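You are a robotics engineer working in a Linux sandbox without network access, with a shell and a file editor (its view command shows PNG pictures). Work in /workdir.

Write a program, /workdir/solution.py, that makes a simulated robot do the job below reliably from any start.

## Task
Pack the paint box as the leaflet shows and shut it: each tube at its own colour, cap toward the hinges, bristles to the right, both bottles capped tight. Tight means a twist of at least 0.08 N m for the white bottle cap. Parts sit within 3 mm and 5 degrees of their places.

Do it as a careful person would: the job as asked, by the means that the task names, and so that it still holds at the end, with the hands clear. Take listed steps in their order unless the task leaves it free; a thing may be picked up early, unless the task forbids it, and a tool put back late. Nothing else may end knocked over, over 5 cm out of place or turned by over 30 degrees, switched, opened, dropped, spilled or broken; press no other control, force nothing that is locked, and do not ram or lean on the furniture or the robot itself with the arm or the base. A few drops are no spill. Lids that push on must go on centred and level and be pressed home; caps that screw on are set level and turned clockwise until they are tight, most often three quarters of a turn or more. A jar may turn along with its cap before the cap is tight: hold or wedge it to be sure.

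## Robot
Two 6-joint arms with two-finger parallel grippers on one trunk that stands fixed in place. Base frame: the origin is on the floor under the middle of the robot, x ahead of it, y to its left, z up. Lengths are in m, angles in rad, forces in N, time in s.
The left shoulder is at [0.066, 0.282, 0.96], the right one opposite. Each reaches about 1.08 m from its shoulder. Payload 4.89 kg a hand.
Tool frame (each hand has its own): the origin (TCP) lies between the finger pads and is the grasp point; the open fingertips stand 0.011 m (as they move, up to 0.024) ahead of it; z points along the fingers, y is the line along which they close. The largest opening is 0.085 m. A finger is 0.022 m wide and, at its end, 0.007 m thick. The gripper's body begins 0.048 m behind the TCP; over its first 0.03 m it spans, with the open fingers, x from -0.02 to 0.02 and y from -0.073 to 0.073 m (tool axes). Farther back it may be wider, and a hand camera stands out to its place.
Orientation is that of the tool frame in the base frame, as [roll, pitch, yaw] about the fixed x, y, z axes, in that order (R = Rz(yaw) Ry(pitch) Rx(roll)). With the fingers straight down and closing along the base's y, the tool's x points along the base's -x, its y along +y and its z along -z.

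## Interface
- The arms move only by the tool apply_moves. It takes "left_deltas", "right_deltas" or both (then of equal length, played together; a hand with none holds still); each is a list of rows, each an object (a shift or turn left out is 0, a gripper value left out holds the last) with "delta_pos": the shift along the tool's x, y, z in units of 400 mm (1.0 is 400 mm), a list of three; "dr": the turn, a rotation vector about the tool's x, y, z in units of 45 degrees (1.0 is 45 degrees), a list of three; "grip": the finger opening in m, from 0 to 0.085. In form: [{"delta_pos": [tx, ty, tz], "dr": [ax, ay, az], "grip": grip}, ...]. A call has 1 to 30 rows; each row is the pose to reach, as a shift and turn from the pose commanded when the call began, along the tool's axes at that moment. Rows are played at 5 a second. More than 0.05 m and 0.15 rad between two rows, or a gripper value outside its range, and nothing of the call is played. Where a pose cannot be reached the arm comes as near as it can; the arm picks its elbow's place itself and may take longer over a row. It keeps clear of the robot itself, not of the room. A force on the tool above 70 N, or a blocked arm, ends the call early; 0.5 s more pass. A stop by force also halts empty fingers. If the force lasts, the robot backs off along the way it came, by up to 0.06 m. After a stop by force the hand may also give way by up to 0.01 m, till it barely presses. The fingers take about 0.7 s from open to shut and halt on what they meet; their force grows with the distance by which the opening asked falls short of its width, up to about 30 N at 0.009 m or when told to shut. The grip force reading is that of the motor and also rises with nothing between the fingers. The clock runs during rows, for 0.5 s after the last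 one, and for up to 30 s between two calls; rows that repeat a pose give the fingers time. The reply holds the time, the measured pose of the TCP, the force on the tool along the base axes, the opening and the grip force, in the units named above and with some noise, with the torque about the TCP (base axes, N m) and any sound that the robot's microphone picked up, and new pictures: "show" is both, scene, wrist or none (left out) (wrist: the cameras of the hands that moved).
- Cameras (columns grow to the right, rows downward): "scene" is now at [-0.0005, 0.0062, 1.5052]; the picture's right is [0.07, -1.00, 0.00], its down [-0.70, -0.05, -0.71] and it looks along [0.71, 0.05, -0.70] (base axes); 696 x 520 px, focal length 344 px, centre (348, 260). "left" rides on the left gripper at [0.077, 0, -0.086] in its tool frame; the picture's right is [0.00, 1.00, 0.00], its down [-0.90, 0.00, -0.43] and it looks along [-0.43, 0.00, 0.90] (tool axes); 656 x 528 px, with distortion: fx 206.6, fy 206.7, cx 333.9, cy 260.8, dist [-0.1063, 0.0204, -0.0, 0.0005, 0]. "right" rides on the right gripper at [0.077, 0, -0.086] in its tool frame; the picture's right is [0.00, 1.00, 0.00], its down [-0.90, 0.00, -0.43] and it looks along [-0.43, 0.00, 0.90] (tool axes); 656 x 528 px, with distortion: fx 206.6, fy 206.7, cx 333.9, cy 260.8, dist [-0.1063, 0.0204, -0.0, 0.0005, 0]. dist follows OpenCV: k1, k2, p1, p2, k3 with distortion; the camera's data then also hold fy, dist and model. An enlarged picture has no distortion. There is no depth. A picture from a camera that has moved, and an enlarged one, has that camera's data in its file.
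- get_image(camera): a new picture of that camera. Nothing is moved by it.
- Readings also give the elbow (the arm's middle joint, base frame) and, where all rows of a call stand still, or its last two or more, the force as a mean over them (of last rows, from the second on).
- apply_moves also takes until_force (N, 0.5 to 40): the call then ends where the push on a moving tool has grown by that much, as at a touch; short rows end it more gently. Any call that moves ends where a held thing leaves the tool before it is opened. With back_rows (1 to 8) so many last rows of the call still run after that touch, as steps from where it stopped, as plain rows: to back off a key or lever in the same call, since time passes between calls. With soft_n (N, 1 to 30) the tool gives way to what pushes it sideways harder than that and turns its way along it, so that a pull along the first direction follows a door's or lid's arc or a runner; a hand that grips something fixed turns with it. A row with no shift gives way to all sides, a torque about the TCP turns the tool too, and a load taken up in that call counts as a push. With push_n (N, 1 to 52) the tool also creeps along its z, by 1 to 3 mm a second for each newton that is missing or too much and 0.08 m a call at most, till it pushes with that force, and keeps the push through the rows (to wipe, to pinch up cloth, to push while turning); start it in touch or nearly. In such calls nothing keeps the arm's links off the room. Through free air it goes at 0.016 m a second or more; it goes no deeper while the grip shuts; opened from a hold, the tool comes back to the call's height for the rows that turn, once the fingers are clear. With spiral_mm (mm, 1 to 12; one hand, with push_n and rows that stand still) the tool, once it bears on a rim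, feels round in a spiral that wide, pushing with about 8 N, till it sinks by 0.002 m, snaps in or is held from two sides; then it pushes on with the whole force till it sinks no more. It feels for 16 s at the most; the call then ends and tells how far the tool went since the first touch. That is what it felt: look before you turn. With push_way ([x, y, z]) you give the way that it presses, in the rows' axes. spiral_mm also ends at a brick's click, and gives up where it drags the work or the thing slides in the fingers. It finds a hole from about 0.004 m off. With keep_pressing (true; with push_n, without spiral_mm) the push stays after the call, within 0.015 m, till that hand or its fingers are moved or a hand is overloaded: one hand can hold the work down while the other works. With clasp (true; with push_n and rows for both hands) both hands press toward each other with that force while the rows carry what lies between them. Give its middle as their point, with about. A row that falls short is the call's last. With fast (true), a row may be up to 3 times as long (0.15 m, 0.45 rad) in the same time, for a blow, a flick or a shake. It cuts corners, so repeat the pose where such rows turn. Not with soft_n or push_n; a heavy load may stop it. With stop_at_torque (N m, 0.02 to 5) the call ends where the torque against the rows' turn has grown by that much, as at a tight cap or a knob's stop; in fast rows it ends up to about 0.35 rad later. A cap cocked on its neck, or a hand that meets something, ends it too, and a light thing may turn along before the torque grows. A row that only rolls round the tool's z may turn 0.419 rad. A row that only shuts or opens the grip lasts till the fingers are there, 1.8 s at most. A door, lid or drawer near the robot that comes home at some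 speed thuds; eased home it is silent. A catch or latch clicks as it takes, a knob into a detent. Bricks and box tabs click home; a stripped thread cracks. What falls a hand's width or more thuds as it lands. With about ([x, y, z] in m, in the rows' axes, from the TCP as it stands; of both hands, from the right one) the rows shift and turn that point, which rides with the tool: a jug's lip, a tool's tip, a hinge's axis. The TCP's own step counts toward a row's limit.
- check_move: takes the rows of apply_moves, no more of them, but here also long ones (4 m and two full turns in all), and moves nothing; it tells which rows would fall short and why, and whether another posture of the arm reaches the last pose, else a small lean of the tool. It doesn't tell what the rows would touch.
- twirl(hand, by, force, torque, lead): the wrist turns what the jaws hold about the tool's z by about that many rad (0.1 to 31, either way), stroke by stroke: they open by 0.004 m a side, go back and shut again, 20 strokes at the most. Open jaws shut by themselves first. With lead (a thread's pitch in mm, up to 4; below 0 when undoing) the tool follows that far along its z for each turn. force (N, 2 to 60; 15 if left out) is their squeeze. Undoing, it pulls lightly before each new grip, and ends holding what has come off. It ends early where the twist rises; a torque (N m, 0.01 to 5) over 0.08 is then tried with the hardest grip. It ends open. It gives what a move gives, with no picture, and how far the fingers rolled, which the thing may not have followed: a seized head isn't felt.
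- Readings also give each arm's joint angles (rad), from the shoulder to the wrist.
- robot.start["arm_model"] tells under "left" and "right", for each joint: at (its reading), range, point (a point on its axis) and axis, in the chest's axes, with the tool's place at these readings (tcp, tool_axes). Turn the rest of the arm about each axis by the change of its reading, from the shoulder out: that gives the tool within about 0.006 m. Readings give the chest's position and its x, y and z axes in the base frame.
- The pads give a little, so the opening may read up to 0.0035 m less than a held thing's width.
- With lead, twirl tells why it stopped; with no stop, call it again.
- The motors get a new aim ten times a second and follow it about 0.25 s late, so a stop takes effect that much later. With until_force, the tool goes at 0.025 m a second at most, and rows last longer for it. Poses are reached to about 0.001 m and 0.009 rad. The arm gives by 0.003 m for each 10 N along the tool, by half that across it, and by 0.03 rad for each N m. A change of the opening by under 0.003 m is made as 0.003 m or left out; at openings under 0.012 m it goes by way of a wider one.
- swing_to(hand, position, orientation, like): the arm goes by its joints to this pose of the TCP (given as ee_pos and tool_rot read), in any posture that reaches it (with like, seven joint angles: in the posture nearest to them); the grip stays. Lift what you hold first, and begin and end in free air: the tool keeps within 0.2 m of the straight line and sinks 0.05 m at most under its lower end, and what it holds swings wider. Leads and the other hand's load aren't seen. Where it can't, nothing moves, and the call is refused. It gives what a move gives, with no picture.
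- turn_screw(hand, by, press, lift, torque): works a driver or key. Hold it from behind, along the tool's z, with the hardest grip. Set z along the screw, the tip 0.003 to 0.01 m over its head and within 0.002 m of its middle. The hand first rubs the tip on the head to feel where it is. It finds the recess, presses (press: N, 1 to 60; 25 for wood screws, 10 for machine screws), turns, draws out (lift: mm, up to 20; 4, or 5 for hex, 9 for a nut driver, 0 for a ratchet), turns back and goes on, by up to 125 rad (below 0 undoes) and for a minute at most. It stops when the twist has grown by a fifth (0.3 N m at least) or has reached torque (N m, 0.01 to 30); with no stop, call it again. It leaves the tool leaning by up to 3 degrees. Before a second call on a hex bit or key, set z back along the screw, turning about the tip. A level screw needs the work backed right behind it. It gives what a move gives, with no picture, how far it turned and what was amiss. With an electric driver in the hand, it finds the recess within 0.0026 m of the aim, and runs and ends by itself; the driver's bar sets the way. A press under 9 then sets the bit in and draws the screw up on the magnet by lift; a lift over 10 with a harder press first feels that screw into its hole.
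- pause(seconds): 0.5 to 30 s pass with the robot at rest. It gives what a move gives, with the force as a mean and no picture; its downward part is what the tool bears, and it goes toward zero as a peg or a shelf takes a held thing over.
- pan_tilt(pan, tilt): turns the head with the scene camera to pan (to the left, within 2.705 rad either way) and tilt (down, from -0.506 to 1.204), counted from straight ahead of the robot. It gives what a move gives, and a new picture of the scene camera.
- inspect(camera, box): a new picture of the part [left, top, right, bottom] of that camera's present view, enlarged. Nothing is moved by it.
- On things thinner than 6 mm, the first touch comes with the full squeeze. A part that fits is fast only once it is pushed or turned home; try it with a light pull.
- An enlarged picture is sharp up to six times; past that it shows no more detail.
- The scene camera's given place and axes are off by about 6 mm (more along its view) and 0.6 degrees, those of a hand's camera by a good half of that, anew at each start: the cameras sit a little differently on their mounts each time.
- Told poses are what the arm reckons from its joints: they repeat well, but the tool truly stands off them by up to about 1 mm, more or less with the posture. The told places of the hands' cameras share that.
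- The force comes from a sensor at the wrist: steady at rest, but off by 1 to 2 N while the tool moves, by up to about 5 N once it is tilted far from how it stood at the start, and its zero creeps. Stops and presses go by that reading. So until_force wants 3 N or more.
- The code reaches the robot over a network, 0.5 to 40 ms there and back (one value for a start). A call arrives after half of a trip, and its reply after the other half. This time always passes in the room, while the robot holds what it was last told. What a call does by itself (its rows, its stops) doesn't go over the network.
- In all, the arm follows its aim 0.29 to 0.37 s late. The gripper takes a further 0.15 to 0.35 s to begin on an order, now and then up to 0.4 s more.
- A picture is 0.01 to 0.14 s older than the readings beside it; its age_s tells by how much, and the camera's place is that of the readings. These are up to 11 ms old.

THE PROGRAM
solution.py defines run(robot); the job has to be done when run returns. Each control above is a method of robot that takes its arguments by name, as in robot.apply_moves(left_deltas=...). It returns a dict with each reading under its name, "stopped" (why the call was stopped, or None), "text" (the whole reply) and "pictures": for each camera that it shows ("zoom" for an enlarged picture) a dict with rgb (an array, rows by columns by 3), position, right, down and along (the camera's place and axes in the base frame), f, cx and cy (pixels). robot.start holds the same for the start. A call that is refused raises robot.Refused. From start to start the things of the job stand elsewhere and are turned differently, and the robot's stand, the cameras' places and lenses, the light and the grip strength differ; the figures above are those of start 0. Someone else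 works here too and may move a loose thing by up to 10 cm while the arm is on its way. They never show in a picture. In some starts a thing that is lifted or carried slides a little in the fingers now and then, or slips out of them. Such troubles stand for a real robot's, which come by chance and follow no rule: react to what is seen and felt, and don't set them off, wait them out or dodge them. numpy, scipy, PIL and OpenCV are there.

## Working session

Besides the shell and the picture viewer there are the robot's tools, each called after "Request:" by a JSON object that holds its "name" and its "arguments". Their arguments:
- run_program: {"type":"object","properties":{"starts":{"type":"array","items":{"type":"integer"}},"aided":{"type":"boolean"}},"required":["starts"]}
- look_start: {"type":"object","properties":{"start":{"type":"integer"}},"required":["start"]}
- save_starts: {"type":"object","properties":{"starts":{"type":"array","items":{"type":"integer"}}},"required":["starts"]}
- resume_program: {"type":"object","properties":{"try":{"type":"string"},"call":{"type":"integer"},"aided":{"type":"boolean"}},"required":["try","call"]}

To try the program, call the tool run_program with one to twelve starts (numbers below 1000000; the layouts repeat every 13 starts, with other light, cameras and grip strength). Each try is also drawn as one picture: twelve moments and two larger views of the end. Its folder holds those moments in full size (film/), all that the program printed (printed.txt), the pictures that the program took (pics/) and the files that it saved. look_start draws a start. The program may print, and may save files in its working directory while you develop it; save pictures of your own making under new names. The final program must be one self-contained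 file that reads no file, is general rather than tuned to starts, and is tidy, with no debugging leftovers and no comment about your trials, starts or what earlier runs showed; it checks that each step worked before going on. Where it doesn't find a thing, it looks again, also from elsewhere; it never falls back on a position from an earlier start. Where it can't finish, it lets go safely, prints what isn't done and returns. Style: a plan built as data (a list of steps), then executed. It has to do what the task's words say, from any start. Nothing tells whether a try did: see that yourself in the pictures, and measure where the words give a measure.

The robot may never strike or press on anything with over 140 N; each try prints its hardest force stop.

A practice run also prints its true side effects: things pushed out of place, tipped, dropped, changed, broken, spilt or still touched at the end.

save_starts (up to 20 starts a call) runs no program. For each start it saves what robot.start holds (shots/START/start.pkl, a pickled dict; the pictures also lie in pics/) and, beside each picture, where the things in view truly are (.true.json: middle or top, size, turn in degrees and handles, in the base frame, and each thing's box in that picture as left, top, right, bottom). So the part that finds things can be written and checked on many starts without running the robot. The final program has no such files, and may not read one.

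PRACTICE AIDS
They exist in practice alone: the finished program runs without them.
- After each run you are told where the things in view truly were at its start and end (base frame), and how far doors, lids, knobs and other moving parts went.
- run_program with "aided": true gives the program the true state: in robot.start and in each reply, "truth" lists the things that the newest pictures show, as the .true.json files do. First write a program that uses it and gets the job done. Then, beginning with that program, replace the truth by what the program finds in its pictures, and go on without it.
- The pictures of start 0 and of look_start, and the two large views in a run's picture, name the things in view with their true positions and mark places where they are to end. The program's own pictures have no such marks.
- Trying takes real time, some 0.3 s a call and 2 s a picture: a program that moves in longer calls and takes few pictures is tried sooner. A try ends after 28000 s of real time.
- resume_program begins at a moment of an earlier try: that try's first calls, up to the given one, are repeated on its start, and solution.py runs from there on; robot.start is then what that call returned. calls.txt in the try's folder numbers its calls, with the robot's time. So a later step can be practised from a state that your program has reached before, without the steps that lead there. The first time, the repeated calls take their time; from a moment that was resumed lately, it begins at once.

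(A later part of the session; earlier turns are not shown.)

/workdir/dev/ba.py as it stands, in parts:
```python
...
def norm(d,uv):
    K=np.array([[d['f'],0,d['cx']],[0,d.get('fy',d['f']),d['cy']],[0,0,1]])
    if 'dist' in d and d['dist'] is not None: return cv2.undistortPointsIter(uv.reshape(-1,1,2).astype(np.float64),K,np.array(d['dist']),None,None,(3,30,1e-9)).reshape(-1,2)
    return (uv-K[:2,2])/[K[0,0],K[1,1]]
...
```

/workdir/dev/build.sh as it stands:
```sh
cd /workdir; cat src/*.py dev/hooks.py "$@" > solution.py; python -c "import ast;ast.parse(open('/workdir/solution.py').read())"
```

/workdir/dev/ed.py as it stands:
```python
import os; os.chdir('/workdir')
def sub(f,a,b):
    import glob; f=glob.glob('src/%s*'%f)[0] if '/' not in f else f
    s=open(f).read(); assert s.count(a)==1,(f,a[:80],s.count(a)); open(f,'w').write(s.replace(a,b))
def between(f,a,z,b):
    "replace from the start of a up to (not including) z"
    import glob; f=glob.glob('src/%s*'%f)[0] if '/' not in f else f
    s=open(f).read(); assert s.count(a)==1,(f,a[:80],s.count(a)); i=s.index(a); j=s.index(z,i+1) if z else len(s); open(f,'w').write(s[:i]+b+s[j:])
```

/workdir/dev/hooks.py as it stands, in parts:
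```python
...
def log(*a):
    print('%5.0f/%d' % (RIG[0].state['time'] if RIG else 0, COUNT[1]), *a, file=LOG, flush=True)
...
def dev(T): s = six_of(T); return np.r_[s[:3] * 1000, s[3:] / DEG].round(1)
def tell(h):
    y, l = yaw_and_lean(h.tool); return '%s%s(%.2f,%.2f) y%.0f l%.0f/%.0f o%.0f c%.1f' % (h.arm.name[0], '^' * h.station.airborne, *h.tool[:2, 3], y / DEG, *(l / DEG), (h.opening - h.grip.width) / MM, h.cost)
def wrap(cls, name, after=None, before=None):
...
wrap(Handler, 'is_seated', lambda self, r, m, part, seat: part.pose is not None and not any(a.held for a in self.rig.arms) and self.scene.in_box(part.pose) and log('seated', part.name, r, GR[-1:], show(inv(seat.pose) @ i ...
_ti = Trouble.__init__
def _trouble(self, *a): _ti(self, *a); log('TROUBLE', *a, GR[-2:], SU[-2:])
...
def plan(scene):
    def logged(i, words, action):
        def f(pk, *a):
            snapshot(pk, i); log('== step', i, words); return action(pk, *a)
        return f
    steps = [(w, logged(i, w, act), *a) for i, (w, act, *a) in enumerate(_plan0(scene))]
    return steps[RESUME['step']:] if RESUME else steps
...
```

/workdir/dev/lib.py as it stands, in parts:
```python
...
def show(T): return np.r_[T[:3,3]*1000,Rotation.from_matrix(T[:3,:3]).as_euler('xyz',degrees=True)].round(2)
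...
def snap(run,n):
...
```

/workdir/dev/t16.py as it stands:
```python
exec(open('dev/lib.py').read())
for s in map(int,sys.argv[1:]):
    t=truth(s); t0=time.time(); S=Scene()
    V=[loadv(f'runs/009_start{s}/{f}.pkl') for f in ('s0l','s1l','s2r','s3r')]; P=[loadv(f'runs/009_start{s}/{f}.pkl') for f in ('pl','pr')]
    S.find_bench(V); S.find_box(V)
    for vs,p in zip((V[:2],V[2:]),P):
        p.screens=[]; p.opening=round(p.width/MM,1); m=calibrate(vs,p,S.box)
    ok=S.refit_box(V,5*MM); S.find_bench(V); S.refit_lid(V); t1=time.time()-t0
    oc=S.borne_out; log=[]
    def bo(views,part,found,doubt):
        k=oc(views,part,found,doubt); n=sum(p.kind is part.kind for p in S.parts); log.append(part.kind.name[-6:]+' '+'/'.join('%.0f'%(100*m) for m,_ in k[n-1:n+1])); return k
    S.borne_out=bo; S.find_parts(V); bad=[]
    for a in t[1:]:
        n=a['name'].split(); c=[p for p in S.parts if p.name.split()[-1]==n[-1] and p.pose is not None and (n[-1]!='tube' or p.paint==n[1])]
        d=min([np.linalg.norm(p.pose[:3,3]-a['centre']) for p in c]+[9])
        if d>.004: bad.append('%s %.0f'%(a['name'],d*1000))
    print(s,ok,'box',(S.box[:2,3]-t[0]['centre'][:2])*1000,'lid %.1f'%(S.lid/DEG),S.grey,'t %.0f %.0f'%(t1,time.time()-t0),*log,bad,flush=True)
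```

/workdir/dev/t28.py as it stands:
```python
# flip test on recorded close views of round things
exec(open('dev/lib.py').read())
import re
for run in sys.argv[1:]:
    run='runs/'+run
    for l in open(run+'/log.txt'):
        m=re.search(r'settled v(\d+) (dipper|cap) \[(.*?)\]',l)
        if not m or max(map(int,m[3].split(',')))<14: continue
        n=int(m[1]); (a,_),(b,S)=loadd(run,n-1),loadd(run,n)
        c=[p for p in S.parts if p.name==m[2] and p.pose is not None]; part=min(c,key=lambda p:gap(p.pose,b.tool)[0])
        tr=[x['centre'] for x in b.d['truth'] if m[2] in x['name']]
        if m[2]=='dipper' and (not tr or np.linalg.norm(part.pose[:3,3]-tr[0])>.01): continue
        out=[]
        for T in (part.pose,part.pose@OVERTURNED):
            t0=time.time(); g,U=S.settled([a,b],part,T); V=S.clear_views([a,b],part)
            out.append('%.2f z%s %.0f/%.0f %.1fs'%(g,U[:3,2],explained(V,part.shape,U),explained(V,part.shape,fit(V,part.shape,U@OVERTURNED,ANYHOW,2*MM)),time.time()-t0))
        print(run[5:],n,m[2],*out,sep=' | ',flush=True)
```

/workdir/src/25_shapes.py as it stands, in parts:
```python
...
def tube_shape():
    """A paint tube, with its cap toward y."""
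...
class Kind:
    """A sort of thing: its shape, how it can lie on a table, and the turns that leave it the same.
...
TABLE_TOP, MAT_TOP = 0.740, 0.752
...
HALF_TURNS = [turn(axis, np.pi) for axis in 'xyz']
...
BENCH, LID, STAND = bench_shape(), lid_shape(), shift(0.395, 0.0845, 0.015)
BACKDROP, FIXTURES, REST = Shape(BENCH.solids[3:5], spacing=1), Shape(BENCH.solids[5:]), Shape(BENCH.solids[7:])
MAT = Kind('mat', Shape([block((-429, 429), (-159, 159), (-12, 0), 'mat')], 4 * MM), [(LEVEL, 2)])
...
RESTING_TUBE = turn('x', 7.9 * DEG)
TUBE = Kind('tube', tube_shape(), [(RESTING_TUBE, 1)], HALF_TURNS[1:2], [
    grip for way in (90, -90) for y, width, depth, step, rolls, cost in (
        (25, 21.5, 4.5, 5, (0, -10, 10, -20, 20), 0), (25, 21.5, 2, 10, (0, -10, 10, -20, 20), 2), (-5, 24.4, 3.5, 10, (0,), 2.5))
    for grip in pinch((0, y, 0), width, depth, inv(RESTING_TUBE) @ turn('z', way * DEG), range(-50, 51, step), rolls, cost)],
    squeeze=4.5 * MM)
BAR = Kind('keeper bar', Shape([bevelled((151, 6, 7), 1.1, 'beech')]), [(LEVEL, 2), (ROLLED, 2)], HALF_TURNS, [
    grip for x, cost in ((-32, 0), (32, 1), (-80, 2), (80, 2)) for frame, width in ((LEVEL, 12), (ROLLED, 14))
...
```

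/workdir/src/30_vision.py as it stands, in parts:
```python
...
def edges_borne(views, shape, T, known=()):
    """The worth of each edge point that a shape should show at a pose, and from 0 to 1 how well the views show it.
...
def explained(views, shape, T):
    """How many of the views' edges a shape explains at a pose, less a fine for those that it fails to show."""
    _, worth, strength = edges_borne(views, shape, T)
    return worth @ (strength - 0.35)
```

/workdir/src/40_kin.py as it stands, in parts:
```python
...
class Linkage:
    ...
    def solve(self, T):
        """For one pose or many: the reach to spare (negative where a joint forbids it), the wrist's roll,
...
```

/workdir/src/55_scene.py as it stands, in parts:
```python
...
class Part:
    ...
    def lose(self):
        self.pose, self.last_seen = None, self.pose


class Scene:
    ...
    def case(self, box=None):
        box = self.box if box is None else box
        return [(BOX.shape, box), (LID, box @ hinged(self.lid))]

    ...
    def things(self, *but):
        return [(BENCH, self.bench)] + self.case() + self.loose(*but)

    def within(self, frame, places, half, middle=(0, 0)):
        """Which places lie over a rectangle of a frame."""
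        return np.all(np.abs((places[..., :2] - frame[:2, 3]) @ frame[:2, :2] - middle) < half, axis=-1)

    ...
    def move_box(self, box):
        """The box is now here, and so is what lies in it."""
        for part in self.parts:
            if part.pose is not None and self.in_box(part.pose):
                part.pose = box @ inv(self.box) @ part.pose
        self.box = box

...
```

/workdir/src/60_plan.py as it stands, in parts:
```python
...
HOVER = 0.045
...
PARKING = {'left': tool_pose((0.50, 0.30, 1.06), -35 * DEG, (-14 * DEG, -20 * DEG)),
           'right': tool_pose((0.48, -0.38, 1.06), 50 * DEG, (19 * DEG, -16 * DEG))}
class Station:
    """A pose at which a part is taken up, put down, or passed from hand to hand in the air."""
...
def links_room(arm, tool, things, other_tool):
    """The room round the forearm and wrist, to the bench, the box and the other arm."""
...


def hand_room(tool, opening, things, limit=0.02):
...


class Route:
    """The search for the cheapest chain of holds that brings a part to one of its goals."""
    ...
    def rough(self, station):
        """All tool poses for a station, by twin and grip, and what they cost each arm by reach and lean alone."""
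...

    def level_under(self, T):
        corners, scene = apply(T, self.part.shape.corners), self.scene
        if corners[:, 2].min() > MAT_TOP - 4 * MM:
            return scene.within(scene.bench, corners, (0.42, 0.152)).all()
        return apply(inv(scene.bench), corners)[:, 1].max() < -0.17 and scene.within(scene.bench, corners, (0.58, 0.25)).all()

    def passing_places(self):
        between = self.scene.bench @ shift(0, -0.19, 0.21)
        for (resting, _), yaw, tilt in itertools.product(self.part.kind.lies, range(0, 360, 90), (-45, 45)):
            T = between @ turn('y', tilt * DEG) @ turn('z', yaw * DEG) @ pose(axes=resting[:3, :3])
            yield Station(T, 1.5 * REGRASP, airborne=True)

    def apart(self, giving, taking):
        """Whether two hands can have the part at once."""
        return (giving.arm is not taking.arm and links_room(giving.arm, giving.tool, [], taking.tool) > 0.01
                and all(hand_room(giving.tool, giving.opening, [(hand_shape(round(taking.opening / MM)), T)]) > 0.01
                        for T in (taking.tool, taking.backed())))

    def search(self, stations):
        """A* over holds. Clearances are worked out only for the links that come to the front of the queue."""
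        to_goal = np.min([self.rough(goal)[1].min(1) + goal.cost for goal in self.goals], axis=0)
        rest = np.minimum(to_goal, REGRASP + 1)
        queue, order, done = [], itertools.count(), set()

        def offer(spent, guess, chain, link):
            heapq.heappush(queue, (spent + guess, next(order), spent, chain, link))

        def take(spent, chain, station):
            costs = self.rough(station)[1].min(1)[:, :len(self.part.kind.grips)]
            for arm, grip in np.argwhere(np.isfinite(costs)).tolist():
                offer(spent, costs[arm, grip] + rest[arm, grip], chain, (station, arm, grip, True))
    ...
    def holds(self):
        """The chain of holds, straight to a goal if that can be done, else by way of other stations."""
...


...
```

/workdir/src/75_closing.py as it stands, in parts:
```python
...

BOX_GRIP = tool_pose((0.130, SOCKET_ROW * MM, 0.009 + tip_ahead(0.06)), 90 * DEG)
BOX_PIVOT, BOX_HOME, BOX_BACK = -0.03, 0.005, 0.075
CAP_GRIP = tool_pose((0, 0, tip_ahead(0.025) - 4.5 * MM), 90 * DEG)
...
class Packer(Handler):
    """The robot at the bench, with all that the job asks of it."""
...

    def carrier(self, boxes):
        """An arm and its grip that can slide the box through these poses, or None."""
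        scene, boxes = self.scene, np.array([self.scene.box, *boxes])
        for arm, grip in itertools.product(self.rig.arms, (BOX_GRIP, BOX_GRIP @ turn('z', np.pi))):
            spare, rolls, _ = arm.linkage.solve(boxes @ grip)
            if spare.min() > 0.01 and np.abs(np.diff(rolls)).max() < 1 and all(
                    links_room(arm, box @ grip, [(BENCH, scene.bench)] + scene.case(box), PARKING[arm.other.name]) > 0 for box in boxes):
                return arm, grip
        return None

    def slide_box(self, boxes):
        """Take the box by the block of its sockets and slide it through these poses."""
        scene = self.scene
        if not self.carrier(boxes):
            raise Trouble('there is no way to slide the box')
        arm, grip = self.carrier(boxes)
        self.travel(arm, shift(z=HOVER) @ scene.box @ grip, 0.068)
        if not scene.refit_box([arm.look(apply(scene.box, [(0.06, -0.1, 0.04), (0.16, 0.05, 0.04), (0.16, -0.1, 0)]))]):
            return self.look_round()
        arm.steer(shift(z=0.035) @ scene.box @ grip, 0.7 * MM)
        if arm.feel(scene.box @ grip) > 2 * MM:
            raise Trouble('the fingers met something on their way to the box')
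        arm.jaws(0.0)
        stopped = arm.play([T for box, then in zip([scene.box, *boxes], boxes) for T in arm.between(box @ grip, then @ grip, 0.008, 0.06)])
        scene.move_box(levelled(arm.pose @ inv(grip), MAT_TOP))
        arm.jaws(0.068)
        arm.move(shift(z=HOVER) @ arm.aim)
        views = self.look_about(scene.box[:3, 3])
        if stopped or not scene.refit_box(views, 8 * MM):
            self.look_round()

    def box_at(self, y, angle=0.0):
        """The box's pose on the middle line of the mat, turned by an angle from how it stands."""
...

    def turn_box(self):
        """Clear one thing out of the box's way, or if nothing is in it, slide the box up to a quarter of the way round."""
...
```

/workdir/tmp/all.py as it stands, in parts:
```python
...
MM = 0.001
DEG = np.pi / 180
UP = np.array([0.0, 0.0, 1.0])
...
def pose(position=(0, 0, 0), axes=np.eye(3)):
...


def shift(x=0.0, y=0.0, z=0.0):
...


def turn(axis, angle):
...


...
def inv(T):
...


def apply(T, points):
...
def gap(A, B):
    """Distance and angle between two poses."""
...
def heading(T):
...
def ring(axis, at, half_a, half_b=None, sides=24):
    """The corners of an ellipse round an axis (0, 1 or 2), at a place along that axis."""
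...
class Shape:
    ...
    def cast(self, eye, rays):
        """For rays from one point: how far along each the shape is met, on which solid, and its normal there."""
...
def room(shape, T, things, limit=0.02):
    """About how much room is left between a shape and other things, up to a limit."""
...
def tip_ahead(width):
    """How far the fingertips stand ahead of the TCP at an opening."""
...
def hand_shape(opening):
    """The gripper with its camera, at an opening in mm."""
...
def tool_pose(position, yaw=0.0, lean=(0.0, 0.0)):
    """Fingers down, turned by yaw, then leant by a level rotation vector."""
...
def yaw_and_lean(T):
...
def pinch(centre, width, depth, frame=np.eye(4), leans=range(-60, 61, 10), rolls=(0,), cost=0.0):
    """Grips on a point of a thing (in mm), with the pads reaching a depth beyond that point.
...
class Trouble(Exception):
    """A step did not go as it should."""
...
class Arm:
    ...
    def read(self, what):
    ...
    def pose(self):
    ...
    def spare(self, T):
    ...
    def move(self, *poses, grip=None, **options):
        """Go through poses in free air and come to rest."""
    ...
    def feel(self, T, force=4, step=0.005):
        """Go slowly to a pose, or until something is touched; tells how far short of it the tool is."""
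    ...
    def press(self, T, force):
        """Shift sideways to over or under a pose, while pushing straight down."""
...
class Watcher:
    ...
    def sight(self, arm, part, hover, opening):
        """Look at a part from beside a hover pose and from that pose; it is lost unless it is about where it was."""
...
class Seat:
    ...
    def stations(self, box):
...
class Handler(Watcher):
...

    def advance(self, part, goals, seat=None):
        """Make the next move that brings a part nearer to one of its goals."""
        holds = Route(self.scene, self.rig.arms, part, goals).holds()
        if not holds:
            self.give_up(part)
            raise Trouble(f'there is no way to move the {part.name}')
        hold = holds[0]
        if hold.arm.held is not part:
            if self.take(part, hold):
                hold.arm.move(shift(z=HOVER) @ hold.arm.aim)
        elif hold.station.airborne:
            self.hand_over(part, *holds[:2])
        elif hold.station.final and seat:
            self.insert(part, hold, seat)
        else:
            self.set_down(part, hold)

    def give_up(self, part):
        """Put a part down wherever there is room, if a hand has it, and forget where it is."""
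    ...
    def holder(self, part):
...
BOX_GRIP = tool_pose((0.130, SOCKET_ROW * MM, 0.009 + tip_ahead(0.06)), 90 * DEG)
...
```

```bash
cd /workdir && (python dev/t16.py 0 1 2 3 4 5 6 > tmp/o1 2>&1 & python dev/t16.py 7 8 9 10 11 12 > tmp/o2 2>&1; wait; cat tmp/o1 tmp/o2 | sed 's/box \[.*\] t / /'); cat dev/t14.py
```

```text
0 True  13 61 tube 60/22 bottle 50/9 brush 58/15 cap 60/37 er bar 56/25 ivider 66/29 dipper 48/45 ['tube keeper bar 5']
1 True  12 57 tube 58/28 bottle 55/12 brush 60/48 cap 61/47 er bar 53 ivider 65/38 dipper 56/41 ['tube keeper bar 10']
Traceback (most recent call last):
  File "/workdir/dev/t16.py", line 4, in <module>
    V=[loadv(f'runs/009_start{s}/{f}.pkl') for f in ('s0l','s1l','s2r','s3r')]; P=[loadv(f'runs/009_start{s}/{f}.pkl') for f in ('pl','pr')]
       ~~~~~^^^^^^^^^^^^^^^^^^^^^^^^^^^^^^
  File "<string>", line 5, in loadv
FileNotFoundError: [Errno 2] No such file or directory: 'runs/009_start2/s0l.pkl'
7 True  13 67 tube 66/27 bottle 54/14 brush 61/21 cap 63/20 er bar 62/28 ivider 65/31 dipper 61/30 []
8 True  12 58 tube 63/19 bottle 66/11 brush 59/23 cap 69/27 er bar 28/33 ivider 66/36 dipper 49/43 ['tube keeper bar 19']
9 True  8 42 tube 65/23 bottle 46/13 brush 60/23 cap 64/25 er bar 61/35 ivider 74/33 dipper 55/36 []
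10 True  9 44 tube 67/39 bottle 47/13 brush 62/34 cap 65/30 er bar 54/30 ivider 71/28 dipper 43/31 ['box divider 6']
11 True  8 45 tube 61/25 bottle 43/11 brush 59/23 cap 59/26 er bar 59/33 ivider 74/36 dipper 49/36 []
12 True  9 44 tube 57/21 bottle 41/15 brush 61/22 cap 42/30 er bar 56/37 ivider 74/35 dipper 36/22 ['tube keeper bar 6']
exec(open('dev/lib.py').read())
class Fake:
    def __init__(s,st): s.start=pickle.load(open(f'shots/{st}/start.pkl','rb'))
def scene_of(s):
    t=truth(s); S=Scene(); S.bench=bench_of(t)@shift(y=-.0045); S.box=pose([*t[0]['centre'][:2],.752])@turn('z',t[0]['yaw']*DEG)
    if abs(t[0]['yaw']+90)>20: S.box=S.bench@shift(y=-.01)
    bo=iter(S.bottles)
    for a in t[1:]:
        n=a['name'].split(); T=pose(a['centre'])@turn('z',a['yaw']*DEG)@turn('x',a['tilt']*DEG)
        if n[-1]=='tube': S.tubes[n[1]].pose=T
        elif n[-1]=='bottle': next(bo).pose=T
        elif n[-1]!='brush': p=getattr(S,n[-1]); p.pose=S.squared(p.kind,T)
    for p,y in zip(S.brushes,(-.0455,-.0855,-.1255)): p.pose=S.bench@shift(.305,y,.0165)
    if abs(t[0]['yaw']+90)>20: S.bar.pose=S.bench@shift(0,-.215,-.005)
    return S
def tell(h):
    y,l=yaw_and_lean(h.tool); return '%s%s(%.2f,%.2f) y%.0f l%.0f/%.0f o%.0f c%.1f'%(h.arm.name[0],'^'*h.station.airborne,*h.tool[:2,3],y/DEG,*(l/DEG),(h.opening-h.grip.width)/MM,h.cost+h.station.cost*h.station.final)
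if __name__=='__main__':
  for s in map(int,sys.argv[1:]):
    R=Rig(Fake(s)); S=scene_of(s); print('--',s)
    jobs=[(p,shift(x*MM,.046,.0123)@RESTING_TUBE,[(dx,dz) for dx in (0,1,-1) for dz in (2.6,3.5,5)]) for p,x in zip(S.tubes.values(),SLOTS)]
    jobs+=[(S.bar,shift(0,.0132,.0293),[(0,0)]),(S.divider,shift(.01055,-.054,.021),[(0,0)]),(S.dipper,shift(.0404,-.054,.021),[(0,0)])]
    jobs+=[(p,shift(x*MM,-.054,.031),[(0,0)]) for p,x in zip(S.bottles,SOCKETS[1:])]+[(p,shift(-.072,y*MM,.0303),[(0,0),(0,3)]) for p,y in zip(S.brushes,NOTCHES)]
    for p,seat,opts in jobs:
        t0=time.time(); H=Route(S,R.arms,p,[Station(S.box@shift(dx*MM,0,dz*MM)@seat,abs(dx)+dz*.4,True) for dx,dz in opts]).holds(); p.pose=S.box@seat
        if s==2 or not H or len(H)>2 or time.time()-t0>3: print(p.name,'%.1fs'%(time.time()-t0),*[tell(h) for h in H or []],sep=' | ')
```

```bash
cd /workdir && cat > tmp/e.py <<'E'
exec(open('dev/ed.py').read())
sub('30','''    """How many of the views' edges a shape explains at a pose, less a fine for those that it fails to show."""
    _, worth, strength = edges_borne(views, shape, T)
    return worth @ (strength - 0.35)''','''    """How many bold edges of the views a shape explains at a pose, less a fine for those that it fails to show."""
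    _, worth, strength = edges_borne(views, shape, T)
    return worth @ (strength / (strength + 6 * (1 - strength)) - 0.25)''')
E
python tmp/e.py; python dev/t28.py 018_start7 017_start0 > tmp/o1 & python dev/t28.py 017_start4 017_start5; wait; cut -d'|' -f1-4 tmp/o1
cat > dev/t29.py <<'E'
exec(open('dev/lib.py').read())
exec(open('dev/hooks.py').read().split('def wrap')[0].split('def dev')[1].split('\n',1)[1])
pk=snap('018_start1',9); S=pk.scene; S.tubes['umber'].pose=pose((.9089,.4599,.7458),Rotation.from_euler('xyz',(9.4,2.2,105.6),degrees=True).as_matrix())
_,_,p,seat=plan(S)[9]; print([tell(h) for h in Route(S,pk.rig.arms,p,seat.stations(S.box)).holds() or []])
for r in ('018_start8','018_start11'):
    pk=snap(r,1); S=pk.scene; print(r,show(inv(S.bench)@S.bar.pose))
    def slide(boxes):
        c=pk.carrier(boxes); print('slide',c and c[0].name,show(inv(S.bench)@boxes[-1])); S.move_box(boxes[-1])
    def adv(part,goals,seat=None):
        H=Route(S,pk.rig.arms,part,goals).holds(); print('advance',part.name,[tell(h) for h in H or []])
        if H: part.pose=H[-1].part_pose
    pk.slide_box,pk.advance=slide,adv
    for i in range(7):
        if abs(heading(inv(S.bench)@S.box))>.4: t0=time.time(); pk.turn_box(); print('   %.0fs'%(time.time()-t0))
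    for w,f,*a in plan(S)[2:]:
        if f is Packer.pack:
            p,seat=a; H=Route(S,pk.rig.arms,p,seat.stations(S.box)).holds()
            if not H or len(H)>2: print(w,show(inv(S.bench)@p.pose),[tell(h) for h in H or []])
            p.pose=S.box@seat.pose
E
python dev/t29.py
```

```text
017_start4 | 83 | dipper | 0.58 z[-0. -0.  1.] 51/46 5.0s | 0.58 z[-0. -0.  1.] 51/46 6.4s
017_start4 | 109 | cap | 0.51 z[-0. -0.  1.] 46/26 3.9s | 0.51 z[-0. -0.  1.] 46/26 2.8s
017_start4 | 117 | cap | 0.69 z[-0.  0.  1.] 58/56 3.2s | 0.70 z[0. 0. 1.] 77/54 3.7s
017_start4 | 119 | cap | 0.73 z[-0.  0.  1.] 70/50 3.7s | 0.73 z[-0.  0.  1.] 70/50 2.9s
017_start4 | 127 | cap | 0.70 z[-0. -0.  1.] 66/56 1.6s | 0.69 z[-0. -0.  1.] 68/54 1.2s
017_start5 | 78 | dipper | 0.58 z[ 0. -0.  1.] 49/32 1.8s | 0.57 z[ 0. -0.  1.] 49/32 1.7s
017_start5 | 99 | cap | 0.65 z[-0. -0.  1.] 51/38 1.0s | 0.64 z[-0. -0.  1.] 51/38 1.0s
017_start5 | 107 | cap | 0.62 z[-0.  0.  1.] 58/59 1.1s | 0.67 z[ 0. -0.  1.] 65/59 1.1s
017_start5 | 109 | cap | 0.65 z[-0. -0.  1.] 52/19 1.0s | 0.65 z[-0.  0.  1.] 52/19 1.0s
017_start5 | 117 | cap | 0.75 z[-0.04 -0.01  1.  ] 80/68 1.1s | 0.70 z[-0.  0.  1.] 77/68 1.1s
018_start7 | 80 | dipper | 0.78 z[0. 0. 1.] 146/87 4.9s 
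018_start7 | 82 | dipper | 0.75 z[ 1.   -0.01  0.  ] 132/121 6.1s 
017_start0 | 78 | dipper | 0.76 z[ 0. -0.  1.] 123/71 3.9s 
[]
018_start8 [  -1.07 -142.44    6.29   -2.94   -0.02 -179.97]
slide left [   0.     75.      0.      0.      0.   -175.85]
   1s
advance keeper bar ['l(0.68,0.08) y89 l-0/-3 o12 c0.8', 'l(0.62,0.38) y89 l0/-0 o6 c0.3']
   1s
slide left [  0.   -30.     0.     0.     0.   -87.93]
   0s
slide left [ 0.  5.  0.  0.  0. -0.]
   0s
stand the dipper in its socket [ 338.95   76.58   15.33 -175.49   -1.78   -0.14] ['r(0.89,-0.24) y91 l48/-5 o12 c1.8', 'r(0.63,-0.06) y-1 l1/40 o6 c1.1', 'r(0.58,-0.06) y-1 l-1/-40 o12 c1.1', 'r(0.78,0.06) y-61 l44/24 o6 c1.8']
stand a bottle in its socket [202.25 209.1    4.27  -5.85  87.25 112.39] ['r(1.02,-0.10) y27 l19/-38 o12 c1.5', 'r(0.59,-0.06) y-1 l-1/-40 o6 c1.4', 'l(0.62,-0.06) y-1 l1/40 o12 c1.3', 'l(0.77,-0.01) y-91 l-50/1 o6 c1.9']
018_start11 [  -0.33 -142.87    5.27   -1.65    0.25  179.98]
slide None [  0.   75.    0.    0.    0.  178.4]
   1sTraceback (most recent call last):
  File "/workdir/dev/t29.py", line 14, in <module>
    if abs(heading(inv(S.bench)@S.box))>.4: t0=time.time(); pk.turn_box(); print('   %.0fs'%(time.time()-t0))
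                                                            ~~~~~~~~~~~^^
  File "/workdir/tmp/all.py", line 1806, in turn_box
    raise Trouble('there is no way to turn the box')
Trouble: there is no way to turn the box
```

```bash
cd /workdir && cat > tmp/e.py <<'E'
exec(open('dev/ed.py').read())
sub('30','''    """How many bold edges of the views a shape explains at a pose, less a fine for those that it fails to show."""
    _, worth, strength = edges_borne(views, shape, T)
    return worth @ (strength / (strength + 6 * (1 - strength)) - 0.25)''','''    """How many of the views' edges a shape explains at a pose, bold ones twice, less a fine for those that are not there."""
    _, worth, strength = edges_borne(views, shape, T)
    return worth @ (strength + strength / (6 - 5 * strength) - 0.6)''')
E
python tmp/e.py
cat > dev/t30.py <<'E'
exec(open('dev/lib.py').read())
pk=snap('018_start1',9); S=pk.scene; p=S.tubes['umber']; p.pose=pose((.9089,.4599,.7458),Rotation.from_euler('xyz',(9.4,2.2,105.6),degrees=True).as_matrix())
R=Route(S,pk.rig.arms,p,[]); st=Station(p.pose); tools,costs=R.rough(st); print(show(inv(S.bench)@p.pose))
for tw,g in np.argwhere(np.isfinite(costs[0])):
    G=R.grips[g]
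    if G.cost>=2.5 and abs(G.width-.0244)<1e-4:
        T=tools[tw,g]; y,l=yaw_and_lean(T); print(tw,g,round(y/DEG),l/DEG,'links %.0f'%(1000*links_room(pk.rig.left,T,R.things,PARKING['right'])),['%.1f'%(1000*hand_room(T,G.width+o,R.things,.003)) for o in (.012,.007,.004)])
pk=snap('018_start11',1); S=pk.scene
for y in (.041,.06,.075):
  for lean in (0,-15,15,-30,30):
    T=pk.box_at(y)@BOX_GRIP@turn('z',np.pi)@turn('y',lean*DEG); a=pk.rig.left; print(y,lean,yaw_and_lean(T)[1]/DEG,a.spare(T).round(3),links_room(a,T,[(BENCH,S.bench)]+S.case(pk.box_at(y)),PARKING['right']).round(3))
E
python dev/t30.py
```

```text
[-452.11   77.68   -6.2     9.4     2.2  -161.98]
0 331 17 [ 11.46 -47.17] links 30 ['-5.8', '-5.8', '-5.8']
0 332 16 [  8.57 -37.59] links 30 ['-3.6', '-3.4', '-2.8']
0 333 16 [  5.72 -28.  ] links 30 ['-3.1', '-3.2', '-2.2']
0 334 16 [  2.93 -18.39] links 30 ['-3.3', '-2.9', '-2.1']
0 335 16 [ 0.18 -8.78] links 30 ['-3.3', '-2.5', '-2.3']
0 336 16 [-2.52  0.85] links 30 ['-3.3', '-2.4', '-2.7']
0 337 15 [-5.18 10.5 ] links 19 ['-2.6', '-1.5', '-1.0']
0.041 0 [ 0. -0.] 0.015 0.028
0.041 -15 [ -0.64 -14.99] 0.074 -0.033
0.041 15 [ 0.64 14.99] -0.051 -0.001
0.041 -30 [ -1.29 -29.97] 0.121 -0.048
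0.041 30 [ 1.29 29.97] -0.118 -0.029
0.06 0 [ 0. -0.] -0.004 0.028
0.06 -15 [ -0.64 -14.99] 0.056 -0.033
0.06 15 [ 0.64 14.99] -0.07 -0.02
0.06 -30 [ -1.29 -29.97] 0.103 -0.048
0.06 30 [ 1.29 29.97] -0.137 -0.029
0.075 0 [ 0. -0.] -0.018 0.027
0.075 -15 [ -0.64 -14.99] 0.041 -0.033
0.075 15 [ 0.64 14.99] -0.084 -0.027
0.075 -30 [ -1.29 -29.97] 0.089 -0.048
0.075 30 [ 1.29 29.97] -0.152 -0.032
```

```bash
cd /workdir && cat > tmp/e.py <<'E'
exec(open('dev/ed.py').read())
between('60',"    def level_under(","    def passing_places",'''    def level_under(self, T):
        """Whether the part lies wholly on the mat or wholly on the table."""
        corners, scene = apply(T, self.part.shape.corners), self.scene
        if corners[:, 2].min() > MAT_TOP - 4 * MM:
            return scene.within(scene.bench, corners, (0.42, 0.152)).all()
        return scene.within(scene.bench, corners, (0.58, 0.25)).all() and not scene.within(scene.bench, corners, (0.432, 0.162)).any()

    def drag(self):
        """A way to draw the part with shut fingertips to where it has more room: an arm, its pose and the shift."""
        part, scene, middle = self.part, self.scene, self.part.pose[:3, 3]
        others = self.things[1:] + [(FIXTURES, scene.bench), (BACKDROP, scene.bench)]
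        if part.corners()[:, 2].min() < MAT_TOP - 4 * MM:
            others.append((MAT.shape, scene.bench))
        top = middle + UP * (0.1 - part.shape.cast(apply(inv(part.pose), middle + 0.1 * UP), -part.pose[2:3, :3])[0][0])
        now, steps = room(part.shape, part.pose, others, 0.03), []
        for step in np.vstack([ring(2, 0, length, sides=12) for length in (0.03, 0.06, 0.09)]):
            rooms = [room(part.shape, shift(*step * share) @ part.pose, others, 0.03) for share in (0.1, 0.3, 0.6, 1)]
            if min(rooms) > min(now - 0.5 * MM, 2 * MM) and self.level_under(shift(*step) @ part.pose):
                steps.append((rooms[-1] - 0.2 * step[0] - 0.1 * np.linalg.norm(step) - 0.1 * step[1] * np.sign(middle[1]), step))
        leans = [np.zeros(2)] + [lean[:2] for size in (20, 40, 55) for lean in ring(2, 0, size * DEG, sides=8)]
        for (_, step), lean in itertools.product(sorted(steps, key=lambda pair: -pair[0])[:6], leans):
            for arm, yaw in itertools.product(self.arms, (0, 45, -45, 90, -90)):
                tool = tool_pose((0, 0, 0), yaw * DEG, lean) @ shift(z=-tip_ahead(0))
                tool = shift(*top - UP * apply(tool, hand_shape(0).corners)[:, 2].min()) @ tool
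                if all(arm.spare(T) > 0.012 and links_room(arm, T, self.things, PARKING[arm.other.name]) > 0.004
                       and hand_room(T, 0, self.things, 3 * MM) > 1.5 * MM for T in (tool, shift(*step) @ tool, shift(z=HOVER) @ tool)):
                    return arm, tool, step
        return None

''')
between('72',"    def advance(","        hold = holds[0]",'''    def drag(self, part, arm, tool, step):
        """Set the shut fingertips lightly on a part and draw it along."""
        thought = part.pose
        self.sight(arm, part, shift(z=HOVER) @ tool, 0)
        if gap(thought, part.pose)[0] < 5 * MM:
            arm.move(shift(z=0.012) @ tool)
            arm.feel(shift(z=-0.01) @ tool, 3, 0.002)
            arm.press(shift(*step) @ tool, 3)
            arm.move(shift(z=HOVER) @ arm.aim)
            part.pose = shift(*step) @ part.pose
            part.lose()

    def advance(self, part, goals, seat=None):
        """Make the next move that brings a part nearer to one of its goals."""
        route = Route(self.scene, self.rig.arms, part, goals)
        holds = route.holds()
        if not holds:
            drag = part.searches and not self.holder(part) and route.drag()
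            if drag:
                return self.drag(part, *drag)
            self.give_up(part)
            raise Trouble(f'there is no way to move the {part.name}')
''')
between('75',"    def carrier(","    def slide_box",'''    def carrier(self, boxes):
        """An arm and its grip that can slide the box through these poses, or None."""
        scene, boxes = self.scene, np.array([self.scene.box, *boxes])
        for lean, arm, way in itertools.product((0, -4, 4, -8, 8, -16, 16), self.rig.arms, (0, np.pi)):
            grip = BOX_GRIP @ turn('y', lean * DEG) @ shift(z=-tip_ahead(0.06)) @ turn('z', way)
            spare, rolls, _ = arm.linkage.solve(boxes @ grip)
            if spare.min() > 0.008 and np.abs(np.diff(rolls)).max() < 1 and all(
                    links_room(arm, box @ grip, [(BENCH, scene.bench)] + scene.case(box), PARKING[arm.other.name]) > 0 for box in boxes):
                return arm, grip
        return None

''')
sub('75',"0.009 + tip_ahead(0.06)), 90 * DEG)","0.0105), 90 * DEG)")
sub('75',"0.005, 0.075","0.005, 0.072")
sub('25',''', (-5, 24.4, 3.5, 10, (0,), 2.5))''',''')''')
between('25',"TUBE = Kind(","BAR = Kind",'''TUBE = Kind('tube', tube_shape(), [(RESTING_TUBE, 1)], HALF_TURNS[1:2], [
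    grip for way in (90, -90) for depth, step, cost in ((4.5, 5, 0), (2, 10, 2)) for grip in pinch(
        (0, 25, 0), 21.5, depth, inv(RESTING_TUBE) @ turn('z', way * DEG), range(-50, 51, step), (0, -10, 10, -20, 20), cost)],
    squeeze=4.5 * MM)
''')
E
python tmp/e.py
cat > dev/t30.py <<'E'
exec(open('dev/lib.py').read())
pk=snap('018_start1',9); S=pk.scene; p=S.tubes['umber']; p.pose=pose((.9089,.4599,.7458),Rotation.from_euler('xyz',(9.4,2.2,105.6),degrees=True).as_matrix())
t0=time.time(); a,T,step=Route(S,pk.rig.arms,p,[]).drag(); print(a.name,show(T),step*1000,time.time()-t0)
p.pose=shift(*step)@p.pose
exec(open('dev/hooks.py').read().split('def wrap')[0].split('def dev')[1].split('\n',1)[1])
print([tell(h) for h in Route(S,pk.rig.arms,p,plan(S)[9][3].stations(S.box)).holds() or []])
E
python dev/t30.py;  python dev/t29.py
```

```text
left [908.9  459.9  776.62 180.     0.   180.  ] [-77.94  45.     0.  ] 0.21493172645568848
['l(0.81,0.50) y17 l1/23 o12 c0.6', 'l(0.89,-0.11) y-180 l-10/-20 o2 c2.4']
[]
018_start8 [  -1.07 -142.44    6.29   -2.94   -0.02 -179.97]
slide left [   0.     72.      0.      0.      0.   -175.85]
   1s
advance keeper bar ['l(0.68,0.08) y89 l-0/-3 o12 c0.8', 'l(0.62,0.38) y89 l0/-0 o6 c0.3']
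   1s
slide left [  0.   -30.     0.     0.     0.   -87.93]
   0s
slide left [ 0.  5.  0.  0.  0. -0.]
   0s
stand the dipper in its socket [ 338.95   76.58   15.33 -175.49   -1.78   -0.14] ['r(0.89,-0.24) y91 l48/-5 o12 c1.8', 'r(0.63,-0.06) y-1 l1/40 o6 c1.1', 'r(0.58,-0.06) y-1 l-1/-40 o12 c1.1', 'r(0.78,0.06) y-61 l44/24 o6 c1.8']
stand a bottle in its socket [202.25 209.1    4.27  -5.85  87.25 112.39] ['r(1.02,-0.10) y27 l19/-38 o12 c1.5', 'r(0.59,-0.06) y-1 l-1/-40 o6 c1.4', 'l(0.62,-0.06) y-1 l1/40 o12 c1.3', 'l(0.77,-0.01) y-91 l-50/1 o6 c1.9']
018_start11 [  -0.33 -142.87    5.27   -1.65    0.25  179.98]
slide None [  0.   72.    0.    0.    0.  178.4]
   1sTraceback (most recent call last):
  File "/workdir/dev/t29.py", line 14, in <module>
    if abs(heading(inv(S.bench)@S.box))>.4: t0=time.time(); pk.turn_box(); print('   %.0fs'%(time.time()-t0))
                                                            ~~~~~~~~~~~^^
  File "/workdir/tmp/all.py", line 1845, in turn_box
    raise Trouble('there is no way to turn the box')
Trouble: there is no way to turn the box
```

```bash
cd /workdir && cat > tmp/e.py <<'E'
exec(open('dev/ed.py').read())
sub('60',"now, steps = room(part.shape, part.pose, others, 0.03), []","now, steps = room(part.shape, part.pose, others), []")
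sub('60',"@ part.pose, others, 0.03) for share","@ part.pose, others) for share")
sub('60',"rooms[-1] - 0.2 * step[0] - 0.1 * np.linalg.norm(step) - 0.1 * step[1] * np.sign(middle[1])","rooms[-1] - 0.15 * np.linalg.norm(step) - 0.4 * max(0.0, middle[0] + step[0] - 0.9)")
E
python tmp/e.py; python dev/t30.py
cat > dev/t31.py <<'E'
exec(open('dev/lib.py').read())
pk=snap('018_start11',1); S=pk.scene
for y in (.041,.072):
  for lean in (0,-4,-6,-8,-10):
    T=pk.box_at(y)@BOX_GRIP@turn('y',-lean*DEG)@shift(z=-tip_ahead(.06))@turn('z',np.pi); a=pk.rig.left; print(y,lean,yaw_and_lean(T)[1]/DEG,a.spare(T).round(3),links_room(a,T,[(BENCH,S.bench)]+S.case(pk.box_at(y)),PARKING['right']).round(3), apply(inv(S.bench),a.linkage.solve(T)[2][:3]).ravel()*1000)
E
python dev/t31.py
```

```text
left [908.9  459.9  776.62 180.     0.   180.  ] [-15.    25.98   0.  ] 0.19878101348876953
['l(0.87,0.48) y16 l-3/1 o12 c0.0', 'l(0.60,0.18) y88 l0/-0 o6 c0.3', 'r(0.60,0.18) y-92 l-5/0 o12 c0.3', 'r(0.89,-0.12) y-1 l-0/-5 o2 c1.0']
0.041 0 [ 0. -0.] 0.014 0.029 [-302.97 -371.38  317.31 -250.04   14.35  271.94 -142.04   -0.47  271.94]
0.041 -4 [-0.17 -4.  ] 0.032 0.01 [-303.52 -381.97  351.08 -250.7    -3.37  264.37 -142.74  -18.43  264.37]
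0.041 -6 [-0.26 -5.99] 0.041 0.001 [-303.7  -386.53  363.13 -251.01  -12.02  260.12 -143.06  -27.21  260.12]
0.041 -8 [-0.34 -7.99] 0.05 -0.008 [-303.82 -390.71  373.25 -251.3   -20.52  255.56 -143.37  -35.83  255.56]
0.041 -10 [-0.43 -9.99] 0.059 -0.017 [-303.89 -394.51  381.86 -251.57  -28.85  250.71 -143.66  -44.29  250.71]
0.072 0 [ 0. -0.] -0.016 0.029 [-303.08 -358.09  240.64 -249.66   44.8   271.94 -141.59   30.47  271.94]
0.072 -4 [-0.17 -4.  ] 0.002 0.01 [-302.64 -361.38  269.06 -250.31   27.06  264.36 -142.27   12.5   264.36]
0.072 -6 [-0.26 -5.99] 0.011 0.001 [-303.05 -367.71  302.78 -250.61   18.4   260.11 -142.59    3.73  260.11]
0.072 -8 [-0.34 -7.99] 0.02 -0.008 [-303.29 -372.76  322.5  -250.9     9.89  255.56 -142.89   -4.89  255.56]
0.072 -10 [-0.43 -9.99] 0.029 -0.017 [-303.44 -377.19  337.14 -251.17    1.55  250.7  -143.18  -13.35  250.7 ]
```

```bash
cd /workdir && cat > tmp/e.py <<'E'
exec(open('dev/ed.py').read())
sub('75',"itertools.product((0, -4, 4, -8, 8, -16, 16), self","itertools.product(sorted(range(-12, 13, 2), key=abs), self")
s=open('dev/hooks.py').read()
s=s.replace("_ti = Trouble","""wrap(Packer, 'slide_box', lambda self, r, m, boxes: log('  slid', show(inv(self.scene.bench) @ self.scene.box)))
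wrap(Route, 'drag', lambda self, r, m: log('  drag', r and (r[0].name, show(r[1]), r[2] * 1000)))
wrap(Arm, 'play', lambda self, r, m, poses, *a, **k: not self.held and self.read('gripper_force') > 15 and log('  play', self.width, self.read('force'), self.read('wrist_torque'), dev(inv(self.aim) @ self.pose)))
_ti = Trouble""",1)
open('dev/hooks.py','w').write(s)
E
python tmp/e.py; sh dev/build.sh
```

```text
(no output)
```

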